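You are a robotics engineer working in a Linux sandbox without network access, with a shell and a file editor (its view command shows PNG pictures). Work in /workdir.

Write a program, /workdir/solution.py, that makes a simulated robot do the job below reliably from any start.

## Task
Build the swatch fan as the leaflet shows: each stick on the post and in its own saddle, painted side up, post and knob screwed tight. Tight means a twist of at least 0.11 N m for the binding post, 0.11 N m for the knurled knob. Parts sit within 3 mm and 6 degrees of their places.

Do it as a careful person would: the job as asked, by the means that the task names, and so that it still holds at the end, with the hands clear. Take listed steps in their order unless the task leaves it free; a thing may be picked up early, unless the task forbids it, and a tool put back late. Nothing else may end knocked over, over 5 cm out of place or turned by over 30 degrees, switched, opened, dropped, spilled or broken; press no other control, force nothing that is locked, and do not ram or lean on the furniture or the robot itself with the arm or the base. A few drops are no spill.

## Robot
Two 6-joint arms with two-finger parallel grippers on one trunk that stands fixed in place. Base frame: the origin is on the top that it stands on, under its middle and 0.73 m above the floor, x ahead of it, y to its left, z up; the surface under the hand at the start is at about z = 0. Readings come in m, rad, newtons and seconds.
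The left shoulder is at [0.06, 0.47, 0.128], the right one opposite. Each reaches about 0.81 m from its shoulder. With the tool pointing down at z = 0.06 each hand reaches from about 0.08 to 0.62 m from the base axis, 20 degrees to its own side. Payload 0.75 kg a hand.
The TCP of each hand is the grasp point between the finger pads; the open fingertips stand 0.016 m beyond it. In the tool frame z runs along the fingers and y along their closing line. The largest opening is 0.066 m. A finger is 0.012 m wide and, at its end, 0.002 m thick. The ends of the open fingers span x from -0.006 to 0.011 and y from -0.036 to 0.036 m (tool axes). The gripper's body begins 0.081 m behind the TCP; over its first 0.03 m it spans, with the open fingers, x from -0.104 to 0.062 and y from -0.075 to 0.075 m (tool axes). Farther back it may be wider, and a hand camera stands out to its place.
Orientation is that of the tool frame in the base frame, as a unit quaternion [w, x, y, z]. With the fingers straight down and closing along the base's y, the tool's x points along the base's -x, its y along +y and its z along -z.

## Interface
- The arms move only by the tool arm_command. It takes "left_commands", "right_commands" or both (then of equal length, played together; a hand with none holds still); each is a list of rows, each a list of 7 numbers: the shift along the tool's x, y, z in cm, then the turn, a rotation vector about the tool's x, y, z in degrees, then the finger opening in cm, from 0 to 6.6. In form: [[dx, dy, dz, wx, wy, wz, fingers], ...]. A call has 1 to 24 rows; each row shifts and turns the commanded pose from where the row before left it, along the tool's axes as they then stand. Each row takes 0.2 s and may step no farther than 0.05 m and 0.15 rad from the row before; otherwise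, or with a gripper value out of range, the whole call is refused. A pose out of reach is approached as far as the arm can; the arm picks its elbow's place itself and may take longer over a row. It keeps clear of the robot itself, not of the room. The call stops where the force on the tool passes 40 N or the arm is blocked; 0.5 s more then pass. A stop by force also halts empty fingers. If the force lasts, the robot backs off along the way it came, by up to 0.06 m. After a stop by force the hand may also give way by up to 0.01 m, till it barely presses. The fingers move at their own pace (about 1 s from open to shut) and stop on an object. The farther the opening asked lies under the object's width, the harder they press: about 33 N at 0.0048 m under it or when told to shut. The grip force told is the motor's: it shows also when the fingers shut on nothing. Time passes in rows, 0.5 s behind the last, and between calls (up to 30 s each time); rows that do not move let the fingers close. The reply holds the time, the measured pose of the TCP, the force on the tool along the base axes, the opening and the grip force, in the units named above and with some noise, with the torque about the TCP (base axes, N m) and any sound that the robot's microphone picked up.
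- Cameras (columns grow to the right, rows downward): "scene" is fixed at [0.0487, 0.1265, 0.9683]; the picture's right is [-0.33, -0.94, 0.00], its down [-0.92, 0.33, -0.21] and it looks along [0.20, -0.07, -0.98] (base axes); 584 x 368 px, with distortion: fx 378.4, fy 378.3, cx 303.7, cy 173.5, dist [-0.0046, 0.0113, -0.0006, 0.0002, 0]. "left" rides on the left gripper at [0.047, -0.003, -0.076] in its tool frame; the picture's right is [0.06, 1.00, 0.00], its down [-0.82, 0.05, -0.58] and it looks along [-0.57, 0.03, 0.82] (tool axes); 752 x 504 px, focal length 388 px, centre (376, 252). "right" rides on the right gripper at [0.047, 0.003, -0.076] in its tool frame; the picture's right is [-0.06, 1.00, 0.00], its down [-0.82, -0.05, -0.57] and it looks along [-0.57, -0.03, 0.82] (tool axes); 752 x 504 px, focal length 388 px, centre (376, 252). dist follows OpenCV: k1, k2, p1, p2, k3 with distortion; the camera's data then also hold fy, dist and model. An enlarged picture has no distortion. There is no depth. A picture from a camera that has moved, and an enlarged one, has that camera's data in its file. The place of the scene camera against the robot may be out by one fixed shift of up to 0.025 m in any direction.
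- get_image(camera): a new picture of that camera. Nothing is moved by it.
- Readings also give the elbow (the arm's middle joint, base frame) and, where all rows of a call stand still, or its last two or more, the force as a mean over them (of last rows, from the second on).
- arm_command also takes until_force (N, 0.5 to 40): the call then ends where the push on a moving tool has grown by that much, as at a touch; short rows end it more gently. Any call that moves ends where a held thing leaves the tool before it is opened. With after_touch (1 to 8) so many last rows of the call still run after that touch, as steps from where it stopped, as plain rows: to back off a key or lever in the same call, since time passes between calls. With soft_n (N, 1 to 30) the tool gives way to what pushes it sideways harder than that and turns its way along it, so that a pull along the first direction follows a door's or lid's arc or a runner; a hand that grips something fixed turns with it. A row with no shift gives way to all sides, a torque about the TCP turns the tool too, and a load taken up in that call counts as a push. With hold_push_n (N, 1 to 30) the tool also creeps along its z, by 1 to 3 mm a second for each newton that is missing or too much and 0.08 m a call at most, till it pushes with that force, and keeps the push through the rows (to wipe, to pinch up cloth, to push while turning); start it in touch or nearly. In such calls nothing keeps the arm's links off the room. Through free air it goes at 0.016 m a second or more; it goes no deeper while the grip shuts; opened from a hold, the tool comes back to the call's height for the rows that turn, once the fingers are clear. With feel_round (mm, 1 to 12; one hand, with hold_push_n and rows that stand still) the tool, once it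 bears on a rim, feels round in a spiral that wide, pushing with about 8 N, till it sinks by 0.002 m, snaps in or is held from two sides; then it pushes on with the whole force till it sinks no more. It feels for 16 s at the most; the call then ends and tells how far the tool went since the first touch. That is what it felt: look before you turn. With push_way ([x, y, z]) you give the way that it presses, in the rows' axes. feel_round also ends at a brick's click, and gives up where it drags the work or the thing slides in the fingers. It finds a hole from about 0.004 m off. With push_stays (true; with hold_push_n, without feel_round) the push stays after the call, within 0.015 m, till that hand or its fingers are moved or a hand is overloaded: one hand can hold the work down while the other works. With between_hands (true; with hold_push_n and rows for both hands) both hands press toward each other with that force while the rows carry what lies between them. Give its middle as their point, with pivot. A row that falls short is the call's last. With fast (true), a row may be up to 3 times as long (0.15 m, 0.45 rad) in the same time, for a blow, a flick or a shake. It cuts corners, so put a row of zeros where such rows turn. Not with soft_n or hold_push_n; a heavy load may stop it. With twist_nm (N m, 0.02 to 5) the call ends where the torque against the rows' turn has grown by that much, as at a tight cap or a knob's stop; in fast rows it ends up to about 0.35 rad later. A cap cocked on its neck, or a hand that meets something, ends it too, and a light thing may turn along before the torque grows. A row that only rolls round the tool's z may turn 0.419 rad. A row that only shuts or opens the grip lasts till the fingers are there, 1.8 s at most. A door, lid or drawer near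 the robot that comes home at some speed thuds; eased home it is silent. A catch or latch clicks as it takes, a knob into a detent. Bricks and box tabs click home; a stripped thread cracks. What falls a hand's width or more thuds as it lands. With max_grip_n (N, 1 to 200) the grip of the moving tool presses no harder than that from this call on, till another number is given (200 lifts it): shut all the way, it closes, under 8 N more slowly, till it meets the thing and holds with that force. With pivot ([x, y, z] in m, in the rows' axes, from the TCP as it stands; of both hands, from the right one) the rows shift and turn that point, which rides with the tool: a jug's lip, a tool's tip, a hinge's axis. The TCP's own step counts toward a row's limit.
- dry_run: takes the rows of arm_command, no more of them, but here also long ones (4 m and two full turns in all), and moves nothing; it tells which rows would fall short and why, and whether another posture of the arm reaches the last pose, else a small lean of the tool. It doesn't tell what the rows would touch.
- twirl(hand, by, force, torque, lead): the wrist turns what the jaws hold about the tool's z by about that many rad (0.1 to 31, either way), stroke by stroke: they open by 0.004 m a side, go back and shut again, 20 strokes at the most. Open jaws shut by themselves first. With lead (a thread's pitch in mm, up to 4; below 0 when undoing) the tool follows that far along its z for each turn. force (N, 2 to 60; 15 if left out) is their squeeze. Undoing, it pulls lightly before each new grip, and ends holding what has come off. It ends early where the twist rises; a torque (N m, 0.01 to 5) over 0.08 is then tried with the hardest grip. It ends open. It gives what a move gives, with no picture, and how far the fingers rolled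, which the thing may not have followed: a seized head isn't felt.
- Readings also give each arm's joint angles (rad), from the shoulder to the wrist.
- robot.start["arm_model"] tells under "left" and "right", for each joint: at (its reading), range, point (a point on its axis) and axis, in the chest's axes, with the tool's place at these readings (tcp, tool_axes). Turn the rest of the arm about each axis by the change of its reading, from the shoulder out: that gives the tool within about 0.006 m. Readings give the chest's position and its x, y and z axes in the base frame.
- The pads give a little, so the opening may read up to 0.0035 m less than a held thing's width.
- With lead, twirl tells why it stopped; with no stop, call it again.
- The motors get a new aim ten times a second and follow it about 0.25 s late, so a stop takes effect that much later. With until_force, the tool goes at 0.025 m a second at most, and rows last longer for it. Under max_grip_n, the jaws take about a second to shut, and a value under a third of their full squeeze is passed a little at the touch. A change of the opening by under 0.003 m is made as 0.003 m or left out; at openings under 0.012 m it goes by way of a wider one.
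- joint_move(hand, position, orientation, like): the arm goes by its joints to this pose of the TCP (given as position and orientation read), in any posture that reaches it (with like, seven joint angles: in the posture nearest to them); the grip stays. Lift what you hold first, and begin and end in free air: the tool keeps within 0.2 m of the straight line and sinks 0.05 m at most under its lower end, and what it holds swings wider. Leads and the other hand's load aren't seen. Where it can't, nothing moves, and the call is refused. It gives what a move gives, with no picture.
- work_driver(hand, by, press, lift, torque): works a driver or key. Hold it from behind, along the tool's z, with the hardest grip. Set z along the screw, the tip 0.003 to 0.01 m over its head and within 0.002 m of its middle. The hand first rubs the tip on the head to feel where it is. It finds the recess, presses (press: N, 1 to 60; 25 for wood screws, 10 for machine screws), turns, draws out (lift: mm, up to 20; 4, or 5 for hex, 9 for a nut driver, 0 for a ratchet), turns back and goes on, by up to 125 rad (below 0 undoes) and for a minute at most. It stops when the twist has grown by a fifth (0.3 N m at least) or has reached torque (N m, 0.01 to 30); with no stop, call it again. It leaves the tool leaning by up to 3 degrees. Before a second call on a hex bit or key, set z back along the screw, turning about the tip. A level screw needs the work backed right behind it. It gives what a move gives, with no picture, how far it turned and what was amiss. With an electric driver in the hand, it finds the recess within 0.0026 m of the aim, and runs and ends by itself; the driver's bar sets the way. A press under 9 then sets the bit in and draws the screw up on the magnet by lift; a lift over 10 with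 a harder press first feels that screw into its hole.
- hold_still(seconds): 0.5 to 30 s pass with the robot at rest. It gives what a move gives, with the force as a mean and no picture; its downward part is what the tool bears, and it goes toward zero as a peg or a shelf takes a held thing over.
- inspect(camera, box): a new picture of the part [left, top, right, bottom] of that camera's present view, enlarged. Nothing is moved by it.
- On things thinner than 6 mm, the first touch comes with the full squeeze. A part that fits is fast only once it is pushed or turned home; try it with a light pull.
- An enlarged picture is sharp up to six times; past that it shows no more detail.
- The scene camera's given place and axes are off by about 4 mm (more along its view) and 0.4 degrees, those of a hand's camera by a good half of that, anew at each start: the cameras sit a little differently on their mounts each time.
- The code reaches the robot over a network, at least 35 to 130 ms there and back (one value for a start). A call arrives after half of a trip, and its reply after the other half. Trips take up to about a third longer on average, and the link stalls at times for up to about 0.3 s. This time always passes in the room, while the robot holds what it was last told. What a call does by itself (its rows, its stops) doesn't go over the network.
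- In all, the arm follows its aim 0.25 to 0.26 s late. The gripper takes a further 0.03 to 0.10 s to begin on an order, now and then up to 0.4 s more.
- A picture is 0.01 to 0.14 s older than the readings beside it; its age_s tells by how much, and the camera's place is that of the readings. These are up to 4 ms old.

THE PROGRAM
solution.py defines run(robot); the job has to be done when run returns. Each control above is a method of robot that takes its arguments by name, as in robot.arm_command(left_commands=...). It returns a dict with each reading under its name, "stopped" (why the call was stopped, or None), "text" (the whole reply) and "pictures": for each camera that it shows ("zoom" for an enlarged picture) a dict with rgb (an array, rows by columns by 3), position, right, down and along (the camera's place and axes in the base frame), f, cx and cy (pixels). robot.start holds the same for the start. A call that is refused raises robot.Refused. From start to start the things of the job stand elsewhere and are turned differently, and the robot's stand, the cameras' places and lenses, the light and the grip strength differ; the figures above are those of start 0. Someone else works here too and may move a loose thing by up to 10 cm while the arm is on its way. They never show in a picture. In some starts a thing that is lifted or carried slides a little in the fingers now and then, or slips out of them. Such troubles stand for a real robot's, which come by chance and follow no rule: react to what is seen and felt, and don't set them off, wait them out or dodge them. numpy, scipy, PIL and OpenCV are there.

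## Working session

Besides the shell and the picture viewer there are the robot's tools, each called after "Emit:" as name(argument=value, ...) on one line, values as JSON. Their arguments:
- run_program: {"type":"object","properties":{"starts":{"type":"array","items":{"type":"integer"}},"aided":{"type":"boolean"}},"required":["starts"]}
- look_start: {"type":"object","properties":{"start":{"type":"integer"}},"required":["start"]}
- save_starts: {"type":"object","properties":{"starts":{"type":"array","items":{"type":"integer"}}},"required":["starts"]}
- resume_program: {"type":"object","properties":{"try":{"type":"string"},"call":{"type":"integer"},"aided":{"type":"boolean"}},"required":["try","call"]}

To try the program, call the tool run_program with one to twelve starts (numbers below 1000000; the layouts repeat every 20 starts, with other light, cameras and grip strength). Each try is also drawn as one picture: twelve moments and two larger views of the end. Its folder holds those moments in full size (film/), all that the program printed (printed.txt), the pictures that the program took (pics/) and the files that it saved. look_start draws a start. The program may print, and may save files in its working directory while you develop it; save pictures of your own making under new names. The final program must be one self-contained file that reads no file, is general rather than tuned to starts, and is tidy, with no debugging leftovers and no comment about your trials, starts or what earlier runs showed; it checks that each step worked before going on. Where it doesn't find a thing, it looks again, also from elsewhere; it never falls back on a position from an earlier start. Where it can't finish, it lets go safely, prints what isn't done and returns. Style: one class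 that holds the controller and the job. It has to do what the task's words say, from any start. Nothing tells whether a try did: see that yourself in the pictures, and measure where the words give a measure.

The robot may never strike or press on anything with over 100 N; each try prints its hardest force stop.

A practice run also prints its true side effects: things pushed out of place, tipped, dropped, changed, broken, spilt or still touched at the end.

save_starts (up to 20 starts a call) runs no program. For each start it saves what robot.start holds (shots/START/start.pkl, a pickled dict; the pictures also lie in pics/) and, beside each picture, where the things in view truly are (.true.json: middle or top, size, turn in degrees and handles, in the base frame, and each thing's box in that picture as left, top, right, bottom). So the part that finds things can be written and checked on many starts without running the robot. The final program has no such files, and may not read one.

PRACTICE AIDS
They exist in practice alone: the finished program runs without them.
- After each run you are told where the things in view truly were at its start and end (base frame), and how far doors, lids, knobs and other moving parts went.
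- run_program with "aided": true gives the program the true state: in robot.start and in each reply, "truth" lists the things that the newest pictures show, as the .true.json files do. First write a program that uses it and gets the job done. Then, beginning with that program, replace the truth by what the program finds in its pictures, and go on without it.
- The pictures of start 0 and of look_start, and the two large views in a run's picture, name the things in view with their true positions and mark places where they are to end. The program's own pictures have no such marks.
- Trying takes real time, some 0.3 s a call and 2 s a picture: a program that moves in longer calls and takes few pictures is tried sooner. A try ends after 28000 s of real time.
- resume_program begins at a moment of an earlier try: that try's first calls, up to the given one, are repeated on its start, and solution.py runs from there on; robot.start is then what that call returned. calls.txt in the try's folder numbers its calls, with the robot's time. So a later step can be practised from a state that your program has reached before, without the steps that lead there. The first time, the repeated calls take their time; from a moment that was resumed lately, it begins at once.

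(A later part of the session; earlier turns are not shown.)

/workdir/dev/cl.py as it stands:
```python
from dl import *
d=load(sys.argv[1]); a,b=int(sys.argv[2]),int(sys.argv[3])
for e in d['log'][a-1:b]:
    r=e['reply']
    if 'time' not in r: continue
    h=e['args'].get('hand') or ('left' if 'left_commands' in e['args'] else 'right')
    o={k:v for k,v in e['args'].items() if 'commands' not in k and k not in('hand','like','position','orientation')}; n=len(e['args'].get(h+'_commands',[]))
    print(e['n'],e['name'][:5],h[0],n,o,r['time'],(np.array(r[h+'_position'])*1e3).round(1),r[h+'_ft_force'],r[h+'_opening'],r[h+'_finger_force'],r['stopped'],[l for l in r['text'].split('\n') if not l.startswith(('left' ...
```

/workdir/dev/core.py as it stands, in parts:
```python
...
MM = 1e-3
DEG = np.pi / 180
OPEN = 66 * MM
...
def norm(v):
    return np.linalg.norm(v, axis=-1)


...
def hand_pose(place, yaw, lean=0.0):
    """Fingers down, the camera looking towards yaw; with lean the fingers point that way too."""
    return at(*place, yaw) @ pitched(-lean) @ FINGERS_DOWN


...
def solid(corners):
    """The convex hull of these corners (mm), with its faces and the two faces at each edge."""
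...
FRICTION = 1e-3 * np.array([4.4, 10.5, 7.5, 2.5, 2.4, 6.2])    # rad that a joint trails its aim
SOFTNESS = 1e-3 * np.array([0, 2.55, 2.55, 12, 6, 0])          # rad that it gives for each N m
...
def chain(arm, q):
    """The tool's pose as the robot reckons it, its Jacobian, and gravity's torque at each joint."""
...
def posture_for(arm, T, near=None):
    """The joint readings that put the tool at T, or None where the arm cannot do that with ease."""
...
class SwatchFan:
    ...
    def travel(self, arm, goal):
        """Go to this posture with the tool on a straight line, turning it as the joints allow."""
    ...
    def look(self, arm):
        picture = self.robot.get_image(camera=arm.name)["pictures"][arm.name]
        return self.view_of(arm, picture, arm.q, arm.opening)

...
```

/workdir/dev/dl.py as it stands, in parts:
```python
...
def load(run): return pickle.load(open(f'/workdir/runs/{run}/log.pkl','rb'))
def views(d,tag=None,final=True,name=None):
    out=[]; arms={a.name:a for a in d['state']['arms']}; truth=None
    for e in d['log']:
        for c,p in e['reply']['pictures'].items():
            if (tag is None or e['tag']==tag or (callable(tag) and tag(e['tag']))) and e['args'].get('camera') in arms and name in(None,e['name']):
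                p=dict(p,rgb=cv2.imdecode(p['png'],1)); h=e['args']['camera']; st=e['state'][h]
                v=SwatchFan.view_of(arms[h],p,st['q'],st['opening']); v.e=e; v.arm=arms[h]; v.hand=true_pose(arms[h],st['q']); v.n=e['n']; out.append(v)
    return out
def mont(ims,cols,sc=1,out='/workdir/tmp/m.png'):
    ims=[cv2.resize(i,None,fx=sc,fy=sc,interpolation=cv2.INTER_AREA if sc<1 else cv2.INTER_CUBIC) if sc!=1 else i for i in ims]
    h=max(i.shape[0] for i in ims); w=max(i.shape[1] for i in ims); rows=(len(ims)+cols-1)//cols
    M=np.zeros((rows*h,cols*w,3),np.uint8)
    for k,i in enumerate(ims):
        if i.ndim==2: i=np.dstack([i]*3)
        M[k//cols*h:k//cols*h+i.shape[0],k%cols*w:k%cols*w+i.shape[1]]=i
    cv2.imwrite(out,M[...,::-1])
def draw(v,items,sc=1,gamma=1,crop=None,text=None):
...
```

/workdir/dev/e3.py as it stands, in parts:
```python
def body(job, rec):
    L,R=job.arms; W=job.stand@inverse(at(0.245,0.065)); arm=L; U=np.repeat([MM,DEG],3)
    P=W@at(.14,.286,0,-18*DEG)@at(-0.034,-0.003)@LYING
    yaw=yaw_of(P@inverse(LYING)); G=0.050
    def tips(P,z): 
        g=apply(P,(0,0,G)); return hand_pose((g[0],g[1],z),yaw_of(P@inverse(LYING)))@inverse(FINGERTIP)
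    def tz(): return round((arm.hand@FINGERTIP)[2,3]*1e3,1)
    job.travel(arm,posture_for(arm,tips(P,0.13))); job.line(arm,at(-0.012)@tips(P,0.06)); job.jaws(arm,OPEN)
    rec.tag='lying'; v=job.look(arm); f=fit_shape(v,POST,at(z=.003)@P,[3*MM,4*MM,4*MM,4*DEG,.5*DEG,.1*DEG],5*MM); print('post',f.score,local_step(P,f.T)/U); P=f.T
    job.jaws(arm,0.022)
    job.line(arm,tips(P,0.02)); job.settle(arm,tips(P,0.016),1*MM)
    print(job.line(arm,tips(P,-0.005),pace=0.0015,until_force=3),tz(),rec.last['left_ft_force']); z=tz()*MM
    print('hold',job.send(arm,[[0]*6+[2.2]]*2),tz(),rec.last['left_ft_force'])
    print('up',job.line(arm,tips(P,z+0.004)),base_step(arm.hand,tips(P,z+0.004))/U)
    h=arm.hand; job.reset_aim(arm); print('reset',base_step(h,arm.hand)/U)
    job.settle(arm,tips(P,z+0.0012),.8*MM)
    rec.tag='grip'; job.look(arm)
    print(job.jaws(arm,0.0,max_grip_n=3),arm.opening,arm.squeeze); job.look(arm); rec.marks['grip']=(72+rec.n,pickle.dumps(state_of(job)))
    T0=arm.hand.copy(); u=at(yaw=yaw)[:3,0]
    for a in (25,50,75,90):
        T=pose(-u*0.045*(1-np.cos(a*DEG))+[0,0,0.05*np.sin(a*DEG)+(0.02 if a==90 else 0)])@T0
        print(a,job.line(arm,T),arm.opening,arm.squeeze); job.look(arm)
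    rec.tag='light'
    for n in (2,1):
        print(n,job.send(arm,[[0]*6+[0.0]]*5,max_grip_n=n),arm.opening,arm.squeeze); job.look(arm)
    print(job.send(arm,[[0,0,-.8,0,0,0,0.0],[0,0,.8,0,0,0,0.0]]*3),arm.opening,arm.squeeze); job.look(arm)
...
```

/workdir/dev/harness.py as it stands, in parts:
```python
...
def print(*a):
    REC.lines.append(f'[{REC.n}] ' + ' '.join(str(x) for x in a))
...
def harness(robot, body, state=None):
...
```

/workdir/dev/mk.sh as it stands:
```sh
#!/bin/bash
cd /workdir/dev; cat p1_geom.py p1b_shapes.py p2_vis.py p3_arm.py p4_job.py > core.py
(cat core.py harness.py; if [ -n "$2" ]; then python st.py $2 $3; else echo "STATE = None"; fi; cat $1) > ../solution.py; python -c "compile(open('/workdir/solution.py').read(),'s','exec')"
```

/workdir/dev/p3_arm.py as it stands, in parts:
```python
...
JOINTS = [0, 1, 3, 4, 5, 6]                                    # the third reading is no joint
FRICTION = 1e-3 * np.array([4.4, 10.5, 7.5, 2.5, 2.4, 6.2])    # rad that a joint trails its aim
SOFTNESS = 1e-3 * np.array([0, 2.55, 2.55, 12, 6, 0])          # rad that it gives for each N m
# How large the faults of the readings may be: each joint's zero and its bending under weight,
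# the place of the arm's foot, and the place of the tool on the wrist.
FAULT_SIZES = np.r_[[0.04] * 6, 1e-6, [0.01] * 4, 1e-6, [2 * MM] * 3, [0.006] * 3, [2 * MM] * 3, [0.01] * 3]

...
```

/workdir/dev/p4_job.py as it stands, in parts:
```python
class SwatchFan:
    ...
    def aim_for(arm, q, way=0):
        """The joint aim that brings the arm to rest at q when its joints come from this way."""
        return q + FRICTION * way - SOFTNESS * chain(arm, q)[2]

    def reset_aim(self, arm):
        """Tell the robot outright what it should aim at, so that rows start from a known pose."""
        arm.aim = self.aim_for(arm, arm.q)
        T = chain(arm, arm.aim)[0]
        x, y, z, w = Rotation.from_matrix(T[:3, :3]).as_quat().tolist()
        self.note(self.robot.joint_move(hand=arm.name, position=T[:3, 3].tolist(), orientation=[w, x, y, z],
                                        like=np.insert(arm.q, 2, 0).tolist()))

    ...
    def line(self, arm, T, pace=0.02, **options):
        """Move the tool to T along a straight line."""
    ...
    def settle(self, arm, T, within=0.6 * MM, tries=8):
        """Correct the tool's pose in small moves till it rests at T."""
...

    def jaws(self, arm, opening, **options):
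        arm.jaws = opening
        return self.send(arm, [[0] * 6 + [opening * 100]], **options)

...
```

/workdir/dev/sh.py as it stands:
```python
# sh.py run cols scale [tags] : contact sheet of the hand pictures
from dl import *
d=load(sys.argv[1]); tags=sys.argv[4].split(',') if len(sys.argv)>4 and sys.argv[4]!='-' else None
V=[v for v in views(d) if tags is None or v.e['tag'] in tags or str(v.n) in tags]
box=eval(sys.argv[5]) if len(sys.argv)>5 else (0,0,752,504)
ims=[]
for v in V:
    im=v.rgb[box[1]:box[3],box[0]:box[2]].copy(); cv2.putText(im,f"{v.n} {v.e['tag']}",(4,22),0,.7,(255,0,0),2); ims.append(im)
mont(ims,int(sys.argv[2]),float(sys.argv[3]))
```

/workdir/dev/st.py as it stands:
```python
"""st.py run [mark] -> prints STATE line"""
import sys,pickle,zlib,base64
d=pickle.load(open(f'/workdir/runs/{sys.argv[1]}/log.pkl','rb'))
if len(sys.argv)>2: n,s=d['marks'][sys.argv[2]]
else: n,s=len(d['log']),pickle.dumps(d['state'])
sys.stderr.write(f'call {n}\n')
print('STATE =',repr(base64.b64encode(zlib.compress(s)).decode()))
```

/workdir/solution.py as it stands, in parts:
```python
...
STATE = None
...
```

```bash
cd /workdir/dev; grep -h -E "first|Error" ../runs/014_start*/out.txt | sed 's/np.float64//g' | cut -c1-80; cat > t10.py <<'E'
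from dl import *
import glob
rows=[]
for run in glob.glob('../runs/014_*'):
    d=load(run.split('/')[-1]); L=d['log']; arms={a.name:a for a in d['state']['arms']}
    for e,nx in zip(L,L[1:]):
        if e['name']!='arm_command' or e['tag']!='small': continue
        h='left' if 'left_commands' in e['args'] else 'right'; a=arms[h]; q0=e['state'][h]['q']; aim=e['state'][h]['aim']; q1=nx['state'][h]['q']
        if len(e['args'][h+'_commands'])>2: continue
        tau=chain(a,q1)[2]; rows.append([aim+SOFTNESS*tau-q0,q1-q0,aim-q1,tau])
R=np.array(rows); print(R.shape)
for j in range(6):
    pull,mv,left,tau=R[:,:,j].T; m=(abs(mv)>0.002)&(np.sign(mv)==np.sign(pull)); s=np.sign(pull)
    A=np.c_[s,s*abs(tau),s*np.minimum(abs(pull),.03),np.ones(len(s)),tau][m]; x=np.linalg.solve(A.T@A+1e-6*np.eye(5),A.T@left[m]); 
    B=A[:,[0,1,3,4]]; y=np.linalg.solve(B.T@B+1e-6*np.eye(4),B.T@left[m])
    print(j,m.sum(),'tau',tau.min().round(2),tau.max().round(2),x*[1e3,1e3,1,1e3,1e3],((left[m]-A@x).std()*1e3).round(2),'|',y*1e3,((left[m]-B@y).std()*1e3).round(2),'| idle noise',(mv[abs(pull)<FRICTION[j]*.6].std()*1e3).round(2))
E
python t10.py
```

```text
[17] first left [(0.64), (0.09), (0.22), (0.48)] 0.6426940069550043 696
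[51] first right [(0.59), (0.33), (0.29), (0.29)] 0.5924173297218381 645
[17] first left [(0.57), (0.28), (0.21), (0.16)] 0.571224275133621 722
[51] first right [(0.64), (0.28), (0.33), (0.32)] 0.6410069468832739 655
[17] first left [(0.62), (0.27), (0.24), (0.29)] 0.6325077346738835 700
[51] first right [(0.66), (0.19), (0.18), (0.24)] 0.6690449872494945 592
[17] first left [(0.59), (0.32), (0.28), (0.31)] 0.5928268640668595 744
[52] first right [(0.61), (0.16), (0.29), (0.55)] 0.6043905577225712 701
[17] first left [(0.63), (0.36), (0.22), (0.46)] 0.6216493404798428 699
[51] first right [(0.57), (0.63), (0.35), (0.35)] 0.6251475182934692 606
[17] first left [(0.65), (0.39), (0.41), (0.36)] 0.6515376577569344 753
[52] first right [(0.59), (0.4), (0.43), (0.41)] 0.5876816962008161 692
(288, 4, 6)
0 126 tau 0.0 0.0 [0.03 0.   0.49 0.09 0.  ] 2.36 | [5.44 0.   0.01 0.  ] 3.1 | idle noise 1.12
1 201 tau 1.87 8.77 [-0.73  0.86  0.34 -1.49 -2.48] 2.9 | [ 4.92  1.   -1.18 -2.59] 3.36 | idle noise 1.4
2 208 tau 3.19 3.83 [ 7.45 -1.54  0.32  1.35 -3.19] 4.33 | [ 7.93  0.05  3.17 -3.8 ] 4.88 | idle noise 4.25
3 98 tau -0.08 0.32 [ -2.7    1.59   0.59   0.52 -12.77] 1.45 | [-0.17  3.2   0.25 -9.9 ] 1.8 | idle noise 1.37
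4 233 tau -0.23 0.24 [-1.17 -0.43  0.23  0.27 -8.63] 3.56 | [ 1.41 -2.05  0.28 -9.49] 3.79 | idle noise 2.72
5 176 tau -0.01 0.01 [ -1.43 227.51   0.49   0.14  48.18] 3.45 | [  4.65 230.72   0.41 111.09] 4.05 | idle noise 2.01
```

```bash
cd /workdir/dev; cat > t11.py <<'E'
from dl import *
import glob
from scipy.optimize import minimize
rows=[]
for run in glob.glob('../runs/014_*'):
    d=load(run.split('/')[-1]); L=d['log']; arms={a.name:a for a in d['state']['arms']}; grp=0
    for e,nx in zip(L,L[1:]):
        if e['name']!='arm_command' or e['tag']!='small': continue
        h='left' if 'left_commands' in e['args'] else 'right'; a=arms[h]; q0=e['state'][h]['q']; aim=e['state'][h]['aim']; q1=nx['state'][h]['q']
        if len(e['args'][h+'_commands'])>2: grp+=1; continue
        T,J,tau=chain(a,q1); rows.append((aim,q0,q1,tau,J,run+str(grp)))
aim,q0,q1,tau,J=[np.array([r[i] for r in rows]) for i in range(5)]; G=np.array([r[5] for r in rows])
def pred(x,bias=0):
    band=x[:6]+np.r_[0,x[6],0,0,0,0]*abs(tau); pull=aim+np.r_[0,x[7:11],0]*tau-q0+bias
    return q0+np.sign(pull)*np.maximum(abs(pull)-band,0)*x[11]*1e3
def res(x): 
    e=np.einsum('nij,nj->ni',J,q1-pred(x*1e-3)); return (e/np.repeat([MM,.3*DEG],3))
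x0=np.r_[FRICTION*1e3,0,2.55,2.55,12,6,1]; print(res(x0).std(0),res(x0).mean(0))
r=least_squares(lambda x:res(x).ravel(),x0,loss='soft_l1'); print(r.x,res(r.x).std(0))
E=res(r.x); M=np.array([E[G==g].mean(0) for g in np.unique(G)]); print('between groups',M.std(0),'within',np.sqrt(np.mean([E[G==g].var(0,ddof=1) for g in np.unique(G)],0)))
D=(q1-pred(r.x*1e-3))*1e3; print(D.std(0)); print(np.corrcoef(D.T)); print('lag1',[np.corrcoef(D[:-1,j],D[1:,j])[0,1].round(2) for j in range(6)])
print(np.percentile(norm(E[:,:2]),[25,50,75,90]))
E
python t11.py
```

```text
[1.04 0.82 1.33 0.72 0.48 0.56] [-0.16 -0.09 -0.66 -0.02  0.08 -0.01]
[5.49 0.14 7.37 1.66 0.39 5.29 1.71 2.85 2.76 9.68 6.33 0.82] [0.76 0.68 0.96 0.52 0.4  0.52]
between groups [0.42 0.34 0.54 0.18 0.14 0.2 ] within [0.67 0.63 0.84 0.52 0.4  0.51]
[2.2  2.78 4.22 1.95 3.84 3.61]
[[ 1.   -0.13  0.1  -0.36 -0.01  0.62]
 [-0.13  1.   -0.63 -0.05  0.34 -0.05]
 [ 0.1  -0.63  1.    0.02 -0.75  0.16]
 [-0.36 -0.05  0.02  1.    0.01 -0.49]
 [-0.01  0.34 -0.75  0.01  1.   -0.1 ]
 [ 0.62 -0.05  0.16 -0.49 -0.1   1.  ]]
lag1 [np.float64(0.2), np.float64(0.23), np.float64(0.22), np.float64(-0.05), np.float64(0.18), np.float64(-0.03)]
[0.44 0.79 1.21 1.56]
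```

```bash
cd /workdir/dev; python - <<'E'
s=open('p3_arm.py').read()
a=s.index('FRICTION ='); b=s.index('# How large')
s=s[:a]+'''FRICTION = 1e-3 * np.array([5, 0.3, 1, 2, 1.2, 5.6])           # rad that a joint trails its aim,
LOAD_FRICTION = 1e-3 * np.array([0, 1.6, 1.85, 0, 0, 0])       # and so much more for each N m on it
SOFTNESS = 1e-3 * np.array([0, 2.75, 2.7, 10, 6.3, 0])         # rad that it gives for each N m
'''+s[b:]
s=s.replace("[2 * MM] * 3, [0.006] * 3, [2 * MM] * 3, [0.01] * 3]","[3 * MM] * 3, [0.008] * 3, [2 * MM] * 3, [0.008] * 3]")
open('p3_arm.py','w').write(s)
s=open('p4_job.py').read()
s=s.replace("        return q + FRICTION * way - SOFTNESS * chain(arm, q)[2]","        torque = chain(arm, q)[2]\n        return q + (FRICTION + LOAD_FRICTION * abs(torque)) * way - SOFTNESS * torque")
s=s.replace('''    def jaws(self''','''    def touch_down(self, arm, T, force=9):
        """Go down towards T till something stops the tool; tells how far above T that was."""
        for _ in range(4):
            before = arm.hand[2, 3]
            if not self.line(arm, T, pace=0.002, until_force=force):
                break
            self.reset_aim(arm)
            if before - arm.hand[2, 3] < 0.7 * MM:
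                break
        return arm.hand[2, 3] - T[2, 3]

    def jaws(self''')
open('p4_job.py','w').write(s)
s=open('e3.py').read()
a=s.index("    job.line(arm,tips(P,0.02))"); b=s.index("    rec.tag='grip'")
s=s[:a]+'''    job.line(arm,tips(P,0.014)); job.settle(arm,tips(P,0.012),1.5*MM)
    print(job.touch_down(arm,tips(P,-0.001)),tz(),rec.last['left_ft_force']); z=tz()*MM
    job.line(arm,tips(P,z+0.0008)); print(tz(),rec.last['left_ft_force'])
'''+s[b:]
s=s.replace("max_grip_n=3),arm.opening","max_grip_n=4),arm.opening")
open('e3.py','w').write(s)
E
./mk.sh e3.py 010_start0
```

```text
call 72
```

Emit:
resume_program(try="010_start0", call=72, aided=true)

```text
start 0: the program ran to its end; ended at 156 s after 29 calls; force stops 0; side effects: fan post is still touched; picture: runs/015_start0/film.png
truly, at the start (base frame, m): swatch stick middle [0.25, -0.166, 0.018], turned -74.0 degrees; swatch stick middle [0.35, 0.322, 0.018], turned 83.0 degrees; swatch stick middle [0.352, -0.139, 0.018], turned -74.0 degrees; swatch stick middle [0.245, 0.333, 0.018], turned 83.0 degrees; swatch stick middle [0.181, -0.184, 0.018], turned -76.0 degrees; swatch stick middle [0.384, 0.319, 0.018], turned 84.0 degrees; swatch stick middle [0.282, -0.157, 0.018], turned -76.0 degrees; swatch stick middle [0.279, 0.329, 0.018], turned 84.0 degrees; swatch stick middle [0.216, -0.175, 0.018], turned -75.0 degrees; swatch stick middle [0.417, 0.316, 0.018], turned 85.0 degrees; swatch stick middle [0.313, 0.326, 0.018], turned 85.0 degrees; swatch stick middle [0.317, -0.148, 0.018], turned -75.0 degrees; spacer collar middle [0.435, 0.037, 0.005], turned -106.0 degrees; binding post middle [0.14, 0.286, 0.009], turned 63.0 degrees; knurled knob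 middle [0.415, 0.192, 0.007], turned 21.0 degrees; fan stand middle [0.275, 0.065, 0.032], turned -90.0 degrees
truly, at the end (base frame, m): swatch stick middle [0.25, -0.166, 0.018], turned -74.0 degrees; swatch stick middle [0.35, 0.322, 0.018], turned 83.0 degrees; swatch stick middle [0.352, -0.139, 0.018], turned -74.0 degrees; swatch stick middle [0.245, 0.333, 0.018], turned 83.0 degrees; swatch stick middle [0.181, -0.184, 0.018], turned -76.0 degrees; swatch stick middle [0.384, 0.319, 0.018], turned 84.0 degrees; swatch stick middle [0.282, -0.157, 0.018], turned -76.0 degrees; swatch stick middle [0.279, 0.329, 0.018], turned 84.0 degrees; swatch stick middle [0.216, -0.175, 0.018], turned -75.0 degrees; swatch stick middle [0.417, 0.316, 0.018], turned 85.0 degrees; swatch stick middle [0.313, 0.326, 0.018], turned 85.0 degrees; swatch stick middle [0.317, -0.148, 0.018], turned -75.0 degrees; spacer collar middle [0.435, 0.037, 0.005], turned -106.0 degrees; binding post middle [0.1, 0.295, 0.083], turned 65.0 degrees; knurled knob middle [0.415, 0.192, 0.007], turned 21.0 degrees; stick rest middle [0.331, 0.322, 0.008], turned -96.0 degrees
calls 29 cpu 1
```

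```bash
cd /workdir/dev; cat ../runs/015_start0/out.txt; python cl.py 015_start0 7 14; python sh.py 015_start0 5 0.8 - "(200,0,560,330)"
```

```text
[4] post 0.5010265535821602 [-3.69  0.37 -1.08 -1.75  0.19 -0.  ]
[6]    settle [-0.54  0.25 -2.29 -0.09 -0.13  0.48]
[7]    settle [-0.38 -0.19 -0.53 -0.09 -0.13  0.48]
[11] 0.005356222329958235 4.4 [-0.3, 2.1, -1.1]
[12] 4.7 [1.2, -1.9, -4.3]
[14] None 0.0057 3.7
[16] 25 None 0.0057 4.2
[18] 50 None 0.0057 3.8
[20] 75 None 0.0057 3.7
[22] 90 None 0.0057 4.3
[24] 2 None 0.0057 3.8
[26] 1 None 0.0057 3.3
[28] None 0.0057 3.37 arm_c l 1 {} 136.3 [154.4 276.1  24.5] [1.0, -1.3, 3.4] 0.0217 0.2 None []
8 arm_c l 8 {'until_force': 9} 138.5 [154.4 276.1  16.2] [1.7, -4.1, -1.8] 0.0217 0.0 stopped in row 8 (left hand): the force on the tool changed by as much as was asked; the commanded pose now lies on the row's line, as far along as the tool got ["stopped in row 8 (left hand): the force on the tool changed by as much as was asked; the commanded pose now lies on the row's line, as far along as the tool got"]
9 joint l 0 {} 139.3 [154.4 276.2  16.2] [-1.2, 0.9, -0.2] 0.0217 0.1 None []
10 arm_c l 5 {'until_force': 9} 140.8 [154.8 275.   16.2] [1.6, -1.1, -0.8] 0.0217 0.1 stopped in row 4 (left hand): the force on the tool changed by as much as was asked; the commanded pose now lies on the row's line, as far along as the tool got ["stopped in row 4 (left hand): the force on the tool changed by as much as was asked; the commanded pose now lies on the row's line, as far along as the tool got"]
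11 joint l 0 {} 141.6 [154.8 275.   16.3] [-0.3, 2.1, -1.1] 0.0217 0.0 None []
12 arm_c l 1 {} 142.4 [153.8 276.6  16.6] [1.2, -1.9, -4.3] 0.0217 0.1 None []
14 arm_c l 1 {'max_grip_n': 4} 144.8 [154.2 275.5  17.1] [2.2, -4.2, 0.1] 0.0057 3.7 None []
```

View /workdir/tmp/m.png

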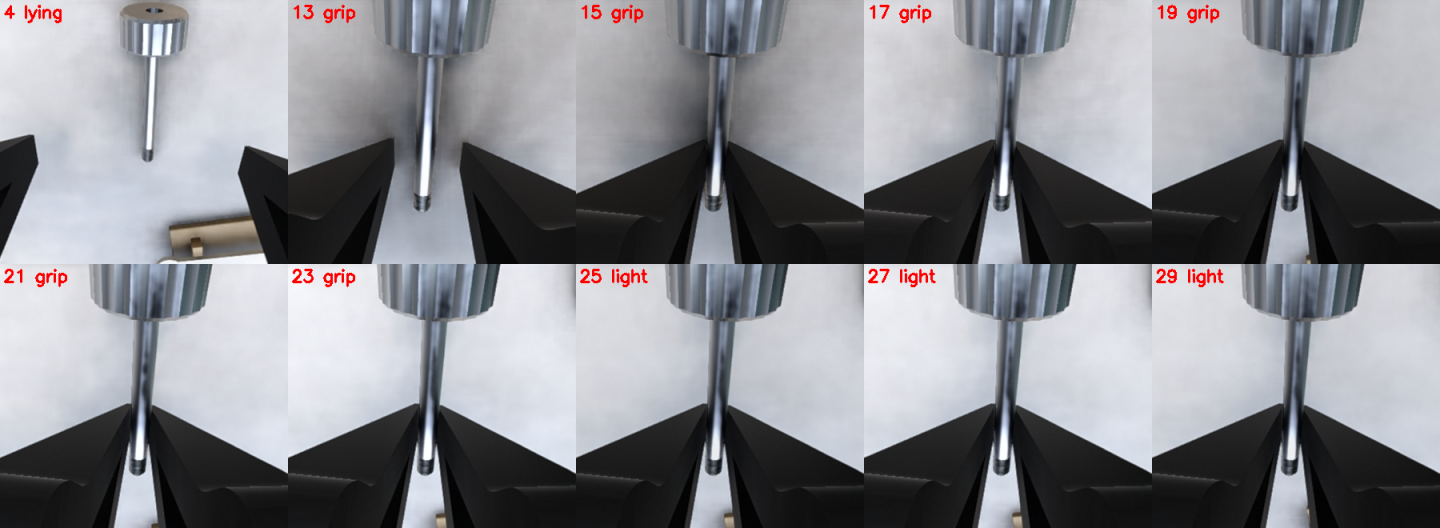

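```bash
cd /workdir/dev; cat > e5.py <<'E'
def body(job, rec):
    L,R=job.arms; rec.hands=[]
    job.travel(L,posture_for(L,hand_pose((0.27,0.2,0.2),-90*DEG,30*DEG)))
    for yaw,op in((0,OPEN),(90,OPEN),(90,0.006),(-90,OPEN)):
        job.travel(R,posture_for(R,hand_pose((0.27,-0.13,0.10),yaw*DEG,0))); job.jaws(R,op); job.look(L); rec.marks[len(rec.marks)]=R.hand
def run(robot): harness(robot, body, STATE)
E
./mk.sh e5.py 010_start0; cat > t12.py <<'E'
from dl import *
d=load('016_start0'); box=[solid([(x,y,z) for x in(-104,62) for y in(-75,75) for z in(-81,-111)])]
mont([draw(v,[(box,d['marks'][k])],gamma=.5) for k,v in enumerate(views(d))],2)
E
```

```text
call 72
```

Emit:
resume_program(try="010_start0", call=72, aided=true)

```text
start 0: the program ran to its end; ended at 148 s after 13 calls; force stops 0; side effects: none; picture: runs/016_start0/film.png
truly, at the start (base frame, m): swatch stick middle [0.25, -0.166, 0.018], turned -74.0 degrees; swatch stick middle [0.35, 0.322, 0.018], turned 83.0 degrees; swatch stick middle [0.352, -0.139, 0.018], turned -74.0 degrees; swatch stick middle [0.245, 0.333, 0.018], turned 83.0 degrees; swatch stick middle [0.181, -0.184, 0.018], turned -76.0 degrees; swatch stick middle [0.384, 0.319, 0.018], turned 84.0 degrees; swatch stick middle [0.282, -0.157, 0.018], turned -76.0 degrees; swatch stick middle [0.279, 0.329, 0.018], turned 84.0 degrees; swatch stick middle [0.216, -0.175, 0.018], turned -75.0 degrees; swatch stick middle [0.417, 0.316, 0.018], turned 85.0 degrees; swatch stick middle [0.313, 0.326, 0.018], turned 85.0 degrees; swatch stick middle [0.317, -0.148, 0.018], turned -75.0 degrees; spacer collar middle [0.435, 0.037, 0.005], turned -106.0 degrees; binding post middle [0.14, 0.286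, 0.009], turned 63.0 degrees; knurled knob middle [0.415, 0.192, 0.007], turned 21.0 degrees; fan stand middle [0.275, 0.065, 0.032], turned -90.0 degrees
truly, at the end (base frame, m): swatch stick middle [0.25, -0.166, 0.018], turned -74.0 degrees; swatch stick middle [0.35, 0.322, 0.018], turned 83.0 degrees; swatch stick middle [0.352, -0.139, 0.018], turned -74.0 degrees; swatch stick middle [0.245, 0.333, 0.018], turned 83.0 degrees; swatch stick middle [0.181, -0.184, 0.018], turned -76.0 degrees; swatch stick middle [0.282, -0.157, 0.018], turned -76.0 degrees; swatch stick middle [0.279, 0.329, 0.018], turned 84.0 degrees; swatch stick middle [0.216, -0.175, 0.018], turned -75.0 degrees; swatch stick middle [0.313, 0.326, 0.018], turned 85.0 degrees; swatch stick middle [0.317, -0.148, 0.018], turned -75.0 degrees; spacer collar middle [0.435, 0.037, 0.005], turned -106.0 degrees; binding post middle [0.14, 0.286, 0.009], turned 63.0 degrees; stick rest middle [0.266, -0.159, 0.008], turned -75.0 degrees; open polish bottle middle [0.325, -0.303, 0.033], turned -96.0 degrees; fan stand middle [0.275, 0.065, 0.032], turned -90.0 degrees; open polish bottle middle [0.269, -0.35, 0.033], turned -78.0 degrees
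calls 13 cpu 0
```

```bash
cd /workdir/dev; python t12.py
```

```text
(no output)
```

View /workdir/tmp/m.png

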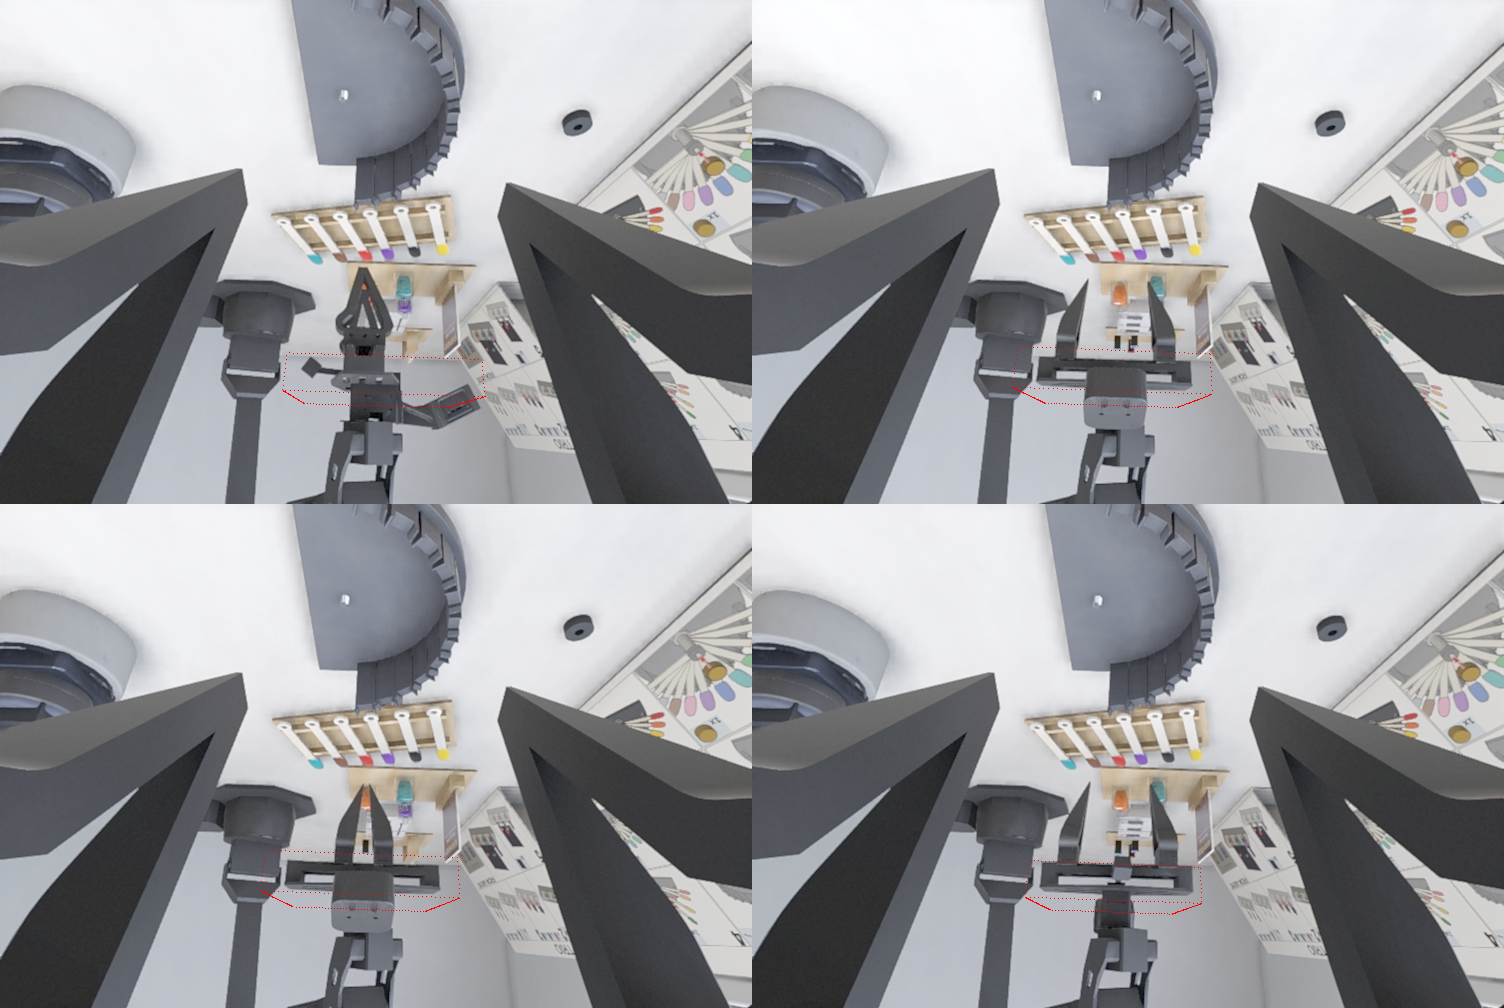

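```bash
cd /workdir/dev && ls -la && cat mk.sh && cat p1_geom.py p1b_shapes.py
```

```text
total 252
drwxr-xr-x 2 agent agent  4096 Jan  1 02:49 .
drwxr-xr-x 8 agent agent  4096 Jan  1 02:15 ..
-rw-r--r-- 1 agent agent   654 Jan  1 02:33 cl.py
-rw-r--r-- 1 agent agent 33569 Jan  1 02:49 core.py
-rw-r--r-- 1 agent agent  2232 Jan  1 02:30 dl.py
-rw-r--r-- 1 agent agent   341 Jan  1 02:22 e1.py
-rw-r--r-- 1 agent agent  1004 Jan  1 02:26 e2.py
-rw-r--r-- 1 agent agent  1617 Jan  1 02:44 e3.py
-rw-r--r-- 1 agent agent   654 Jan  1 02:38 e4.py
-rw-r--r-- 1 agent agent   369 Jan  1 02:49 e5.py
-rw-r--r-- 1 agent agent  2723 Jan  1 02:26 harness.py
-rwxr-xr-x 1 agent agent   288 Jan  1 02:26 mk.sh
-rw-r--r-- 1 agent agent  3642 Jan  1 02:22 p1_geom.py
-rw-r--r-- 1 agent agent  2456 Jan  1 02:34 p1b_shapes.py
-rw-r--r-- 1 agent agent 11426 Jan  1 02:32 p2_vis.py
-rw-r--r-- 1 agent agent  4515 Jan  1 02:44 p3_arm.py
-rw-r--r-- 1 agent agent 11530 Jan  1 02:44 p4_job.py
-rw-r--r-- 1 agent agent   518 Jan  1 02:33 sh.py
-rw-r--r-- 1 agent agent 77197 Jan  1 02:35 sight.pkl
-rw-r--r-- 1 agent agent   335 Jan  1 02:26 st.py
-rw-r--r-- 1 agent agent   906 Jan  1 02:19 t1.py
-rw-r--r-- 1 agent agent  1127 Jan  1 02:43 t10.py
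-rw-r--r-- 1 agent agent  1495 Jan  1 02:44 t11.py
-rw-r--r-- 1 agent agent   196 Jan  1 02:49 t12.py
-rw-r--r-- 1 agent agent   366 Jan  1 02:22 t2.py
-rw-r--r-- 1 agent agent   128 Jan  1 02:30 t3.py
-rw-r--r-- 1 agent agent  2409 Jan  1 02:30 t4.py
-rw-r--r-- 1 agent agent  2211 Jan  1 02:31 t5.py
-rw-r--r-- 1 agent agent   685 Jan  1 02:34 t6.py
-rw-r--r-- 1 agent agent  1782 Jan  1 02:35 t7.py
-rw-r--r-- 1 agent agent  2217 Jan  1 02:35 t8.py
-rw-r--r-- 1 agent agent   569 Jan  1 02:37 t9.py
#!/bin/bash
cd /workdir/dev; cat p1_geom.py p1b_shapes.py p2_vis.py p3_arm.py p4_job.py > core.py
(cat core.py harness.py; if [ -n "$2" ]; then python st.py $2 $3; else echo "STATE = None"; fi; cat $1) > ../solution.py; python -c "compile(open('/workdir/solution.py').read(),'s','exec')"
from types import SimpleNamespace

import cv2
import numpy as np
from scipy.optimize import least_squares, linear_sum_assignment
from scipy.spatial import ConvexHull
from scipy.spatial.transform import Rotation

MM = 1e-3
DEG = np.pi / 180
OPEN = 66 * MM
STRAIGHTEST_ELBOW = 33 * DEG


# ------------------------------------------------------------------ poses (4 x 4 matrices)

def pose(place=(0, 0, 0), turn=(0, 0, 0)):
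    """The pose with this place and this rotation vector."""
    T = np.eye(4)
    T[:3, :3] = cv2.Rodrigues(np.array(turn, float))[0]
    T[:3, 3] = place
    return T


def at(x=0.0, y=0.0, z=0.0, yaw=0.0):
    return pose((x, y, z), (0, 0, yaw))


def pitched(angle):
    return pose(turn=(0, angle, 0))


def from_axes(place, axes):
    T = pose(place)
    T[:3, :3] = Rotation.from_matrix(np.array(axes, float).T).as_matrix()
    return T


def inverse(T):
    out = np.eye(4)
    out[:3, :3] = T[:3, :3].T
    out[:3, 3] = -T[:3, 3] @ T[:3, :3]
    return out


def apply(T, points):
    return np.asarray(points) @ T[:3, :3].T + T[:3, 3]


def nudged(T, step):
    """T shifted and turned along its own axes."""
    return T @ pose(step[:3], step[3:])


def local_step(A, B):
    """The shift and turn along A's axes that lead from A to B."""
    D = inverse(A) @ B
    sine = np.array([D[2, 1] - D[1, 2], D[0, 2] - D[2, 0], D[1, 0] - D[0, 1]]) / 2
    angle = np.arctan2(norm(sine), (np.trace(D) - 2) / 2)
    return np.r_[D[:3, 3], sine * angle / max(norm(sine), 1e-12)]


def base_step(A, B):
    """The shift and turn along the base's axes that lead from A to B."""
    return (local_step(A, B).reshape(2, 3) @ A[:3, :3].T).ravel()


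def yaw_of(T):
    return np.arctan2(T[1, 0], T[0, 0])


def wrapped(angle):
    return (angle + np.pi) % (2 * np.pi) - np.pi


def norm(v):
    return np.linalg.norm(v, axis=-1)


def cross(a, b):
    return a[..., [1, 2, 0]] * b[..., [2, 0, 1]] - a[..., [2, 0, 1]] * b[..., [1, 2, 0]]


FINGERS_DOWN = pitched(np.pi)


def hand_pose(place, yaw, lean=0.0):
    """Fingers down, the camera looking towards yaw; with lean the fingers point that way too."""
    return at(*place, yaw) @ pitched(-lean) @ FINGERS_DOWN


# ------------------------------------------------------------------ shapes (lists of convex solids)

def solid(corners):
    """The convex hull of these corners (mm), with its faces and the two faces at each edge."""
    corners = np.array(corners, float) * MM
    hull = ConvexHull(corners)
    planes = hull.equations
    edges = np.array([[*np.delete(triangle, k), face, other]
                      for face, (triangle, others) in enumerate(zip(hull.simplices, hull.neighbors))
                      for k, other in enumerate(others)
                      if other > face and planes[face, :3] @ planes[other, :3] < 0.9999])
    sides = planes[edges[:, 2:]]
    distinct = np.unique(np.round(planes, 5) + 0.0, axis=0, return_index=True)[1]
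    return SimpleNamespace(ends=corners[edges[:, :2]], sides=sides, planes=planes[distinct],
                           sharp=(sides[:, 0, :3] * sides[:, 1, :3]).sum(1) < 0.9, frame=np.eye(4))


def placed(shape, T):
    return [SimpleNamespace(**{**vars(part), "frame": T @ part.frame}) for part in shape]


def prism(outline, low, high):
    return solid([(x, y, z) for z in (low, high) for x, y in outline])


def circle(radius, count=24):
    angles = np.arange(count) * 2 * np.pi / count
    return radius * np.c_[np.cos(angles), np.sin(angles)]


def turned(*profile):
    """A round solid from its (radius, height) pairs."""
    return solid([(x, y, z) for radius, z in profile for x, y in circle(radius)])


PLATE_TOP, STUD_TOP = 12 * MM, 20 * MM
SADDLES = [at(z=(24 + 3.1 * k) * MM, yaw=(77 - 14 * k) * DEG) for k in range(12)]


def stand_shape():
    """A half-round plate with the stud at the origin and twelve forked saddles round its rim."""
    rim = [(x, y) for x, y in circle(87.8, 72) if x > -1]
    shape = [prism(rim + [(-27.8, 87.8), (-27.8, -87.8)], 0, 12), turned((3, 12), (3, 18.5), (2, 20))]
    for saddle in SADDLES:
        parts = [prism([(r, t) for r in (74.6, 82.5) for t in (-8.85, 8.85)], 12 - saddle[2, 3] / MM, 0)]
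        cheek = (6.2, 0), (6.2, 3.2), (8.5, 6.1), (8.85, 6.1), (8.85, 0)
        parts += [solid([(r, side * t, z) for r in (74.6, 82.5) for t, z in cheek]) for side in (-1, 1)]
        shape += placed(parts, saddle)
    return shape


def stick_shape():
    """The ring's hole is at the origin, the underside at z = 0 and the nail along x."""
    oval = np.sign(circle(1, 20)) * abs(circle(1, 20)) ** 0.6 * (17.8, 8.5)
    nail = solid([(109.7 + x * size, y * size, z) for size, z in ((1, 2), (0.85, 3.5), (0.4, 5.2)) for x, y in oval])
    seam = prism([(x, y) for x in (4.6, 9.5) for y in (-5.5, 5.5)], 2, 3.3)
    seam.ends, seam.sides, seam.sharp = seam.ends[:0], seam.sides[:0], seam.sharp[:0]
    return [turned((8.4, 0), (8.4, 3)), turned((3.7, 3), (3.7, 3.02)), seam, nail,
            prism([(x, y) for x in (6, 94) for y in (-5.75, 5.75)], 0, 3)]


STAND, STICK = stand_shape(), stick_shape()
POST = [turned((11.5, 0), (12.5, 1), (12.5, 11), (11.5, 12)), turned((3, 12), (3, 61)),
        turned((2.9, 61), (2.9, 66.7), (1.8, 68))]
COLLAR = [turned((11, 0), (11, 9)), turned((3.7, 9), (3.7, 9.02))]
KNOB = [turned((11.8, 0), (12.8, 1), (12.8, 13), (11.8, 14))]
LYING = at(z=14.2 * MM) @ pitched(99.8 * DEG)       # the post on its side, its tip towards x
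FINGERTIP = pose((2.5 * MM, 0, 15.6 * MM))

# A finger's visible edges and its whole outline, in the tool frame, with the jaws shut.
FINGER_EDGES = MM * np.array([[(14.39, 12.12, -10.48), (9.36, 0.14, 15.44)],
                              [(5.8, -0.05, 15.7), (-1.5, -0.17, 15.41)],
                              [(-1.38, -0.05, 14.39), (-15.55, 3.89, -24.93)]])
FINGER_OUTLINE = MM * np.array([(18, 60, -30), (17.4, 18, -23.6), (8.5, 0.3, 15.7), (-2.4, -0.2, 15.4),
                                (-20.9, 5.5, -41.2), (-20, 60, -40)])


def both_fingers(points, opening):
    return [(points + [0, opening / 2, 0]) * [1, side, 1] for side in (-1, 1)]
```

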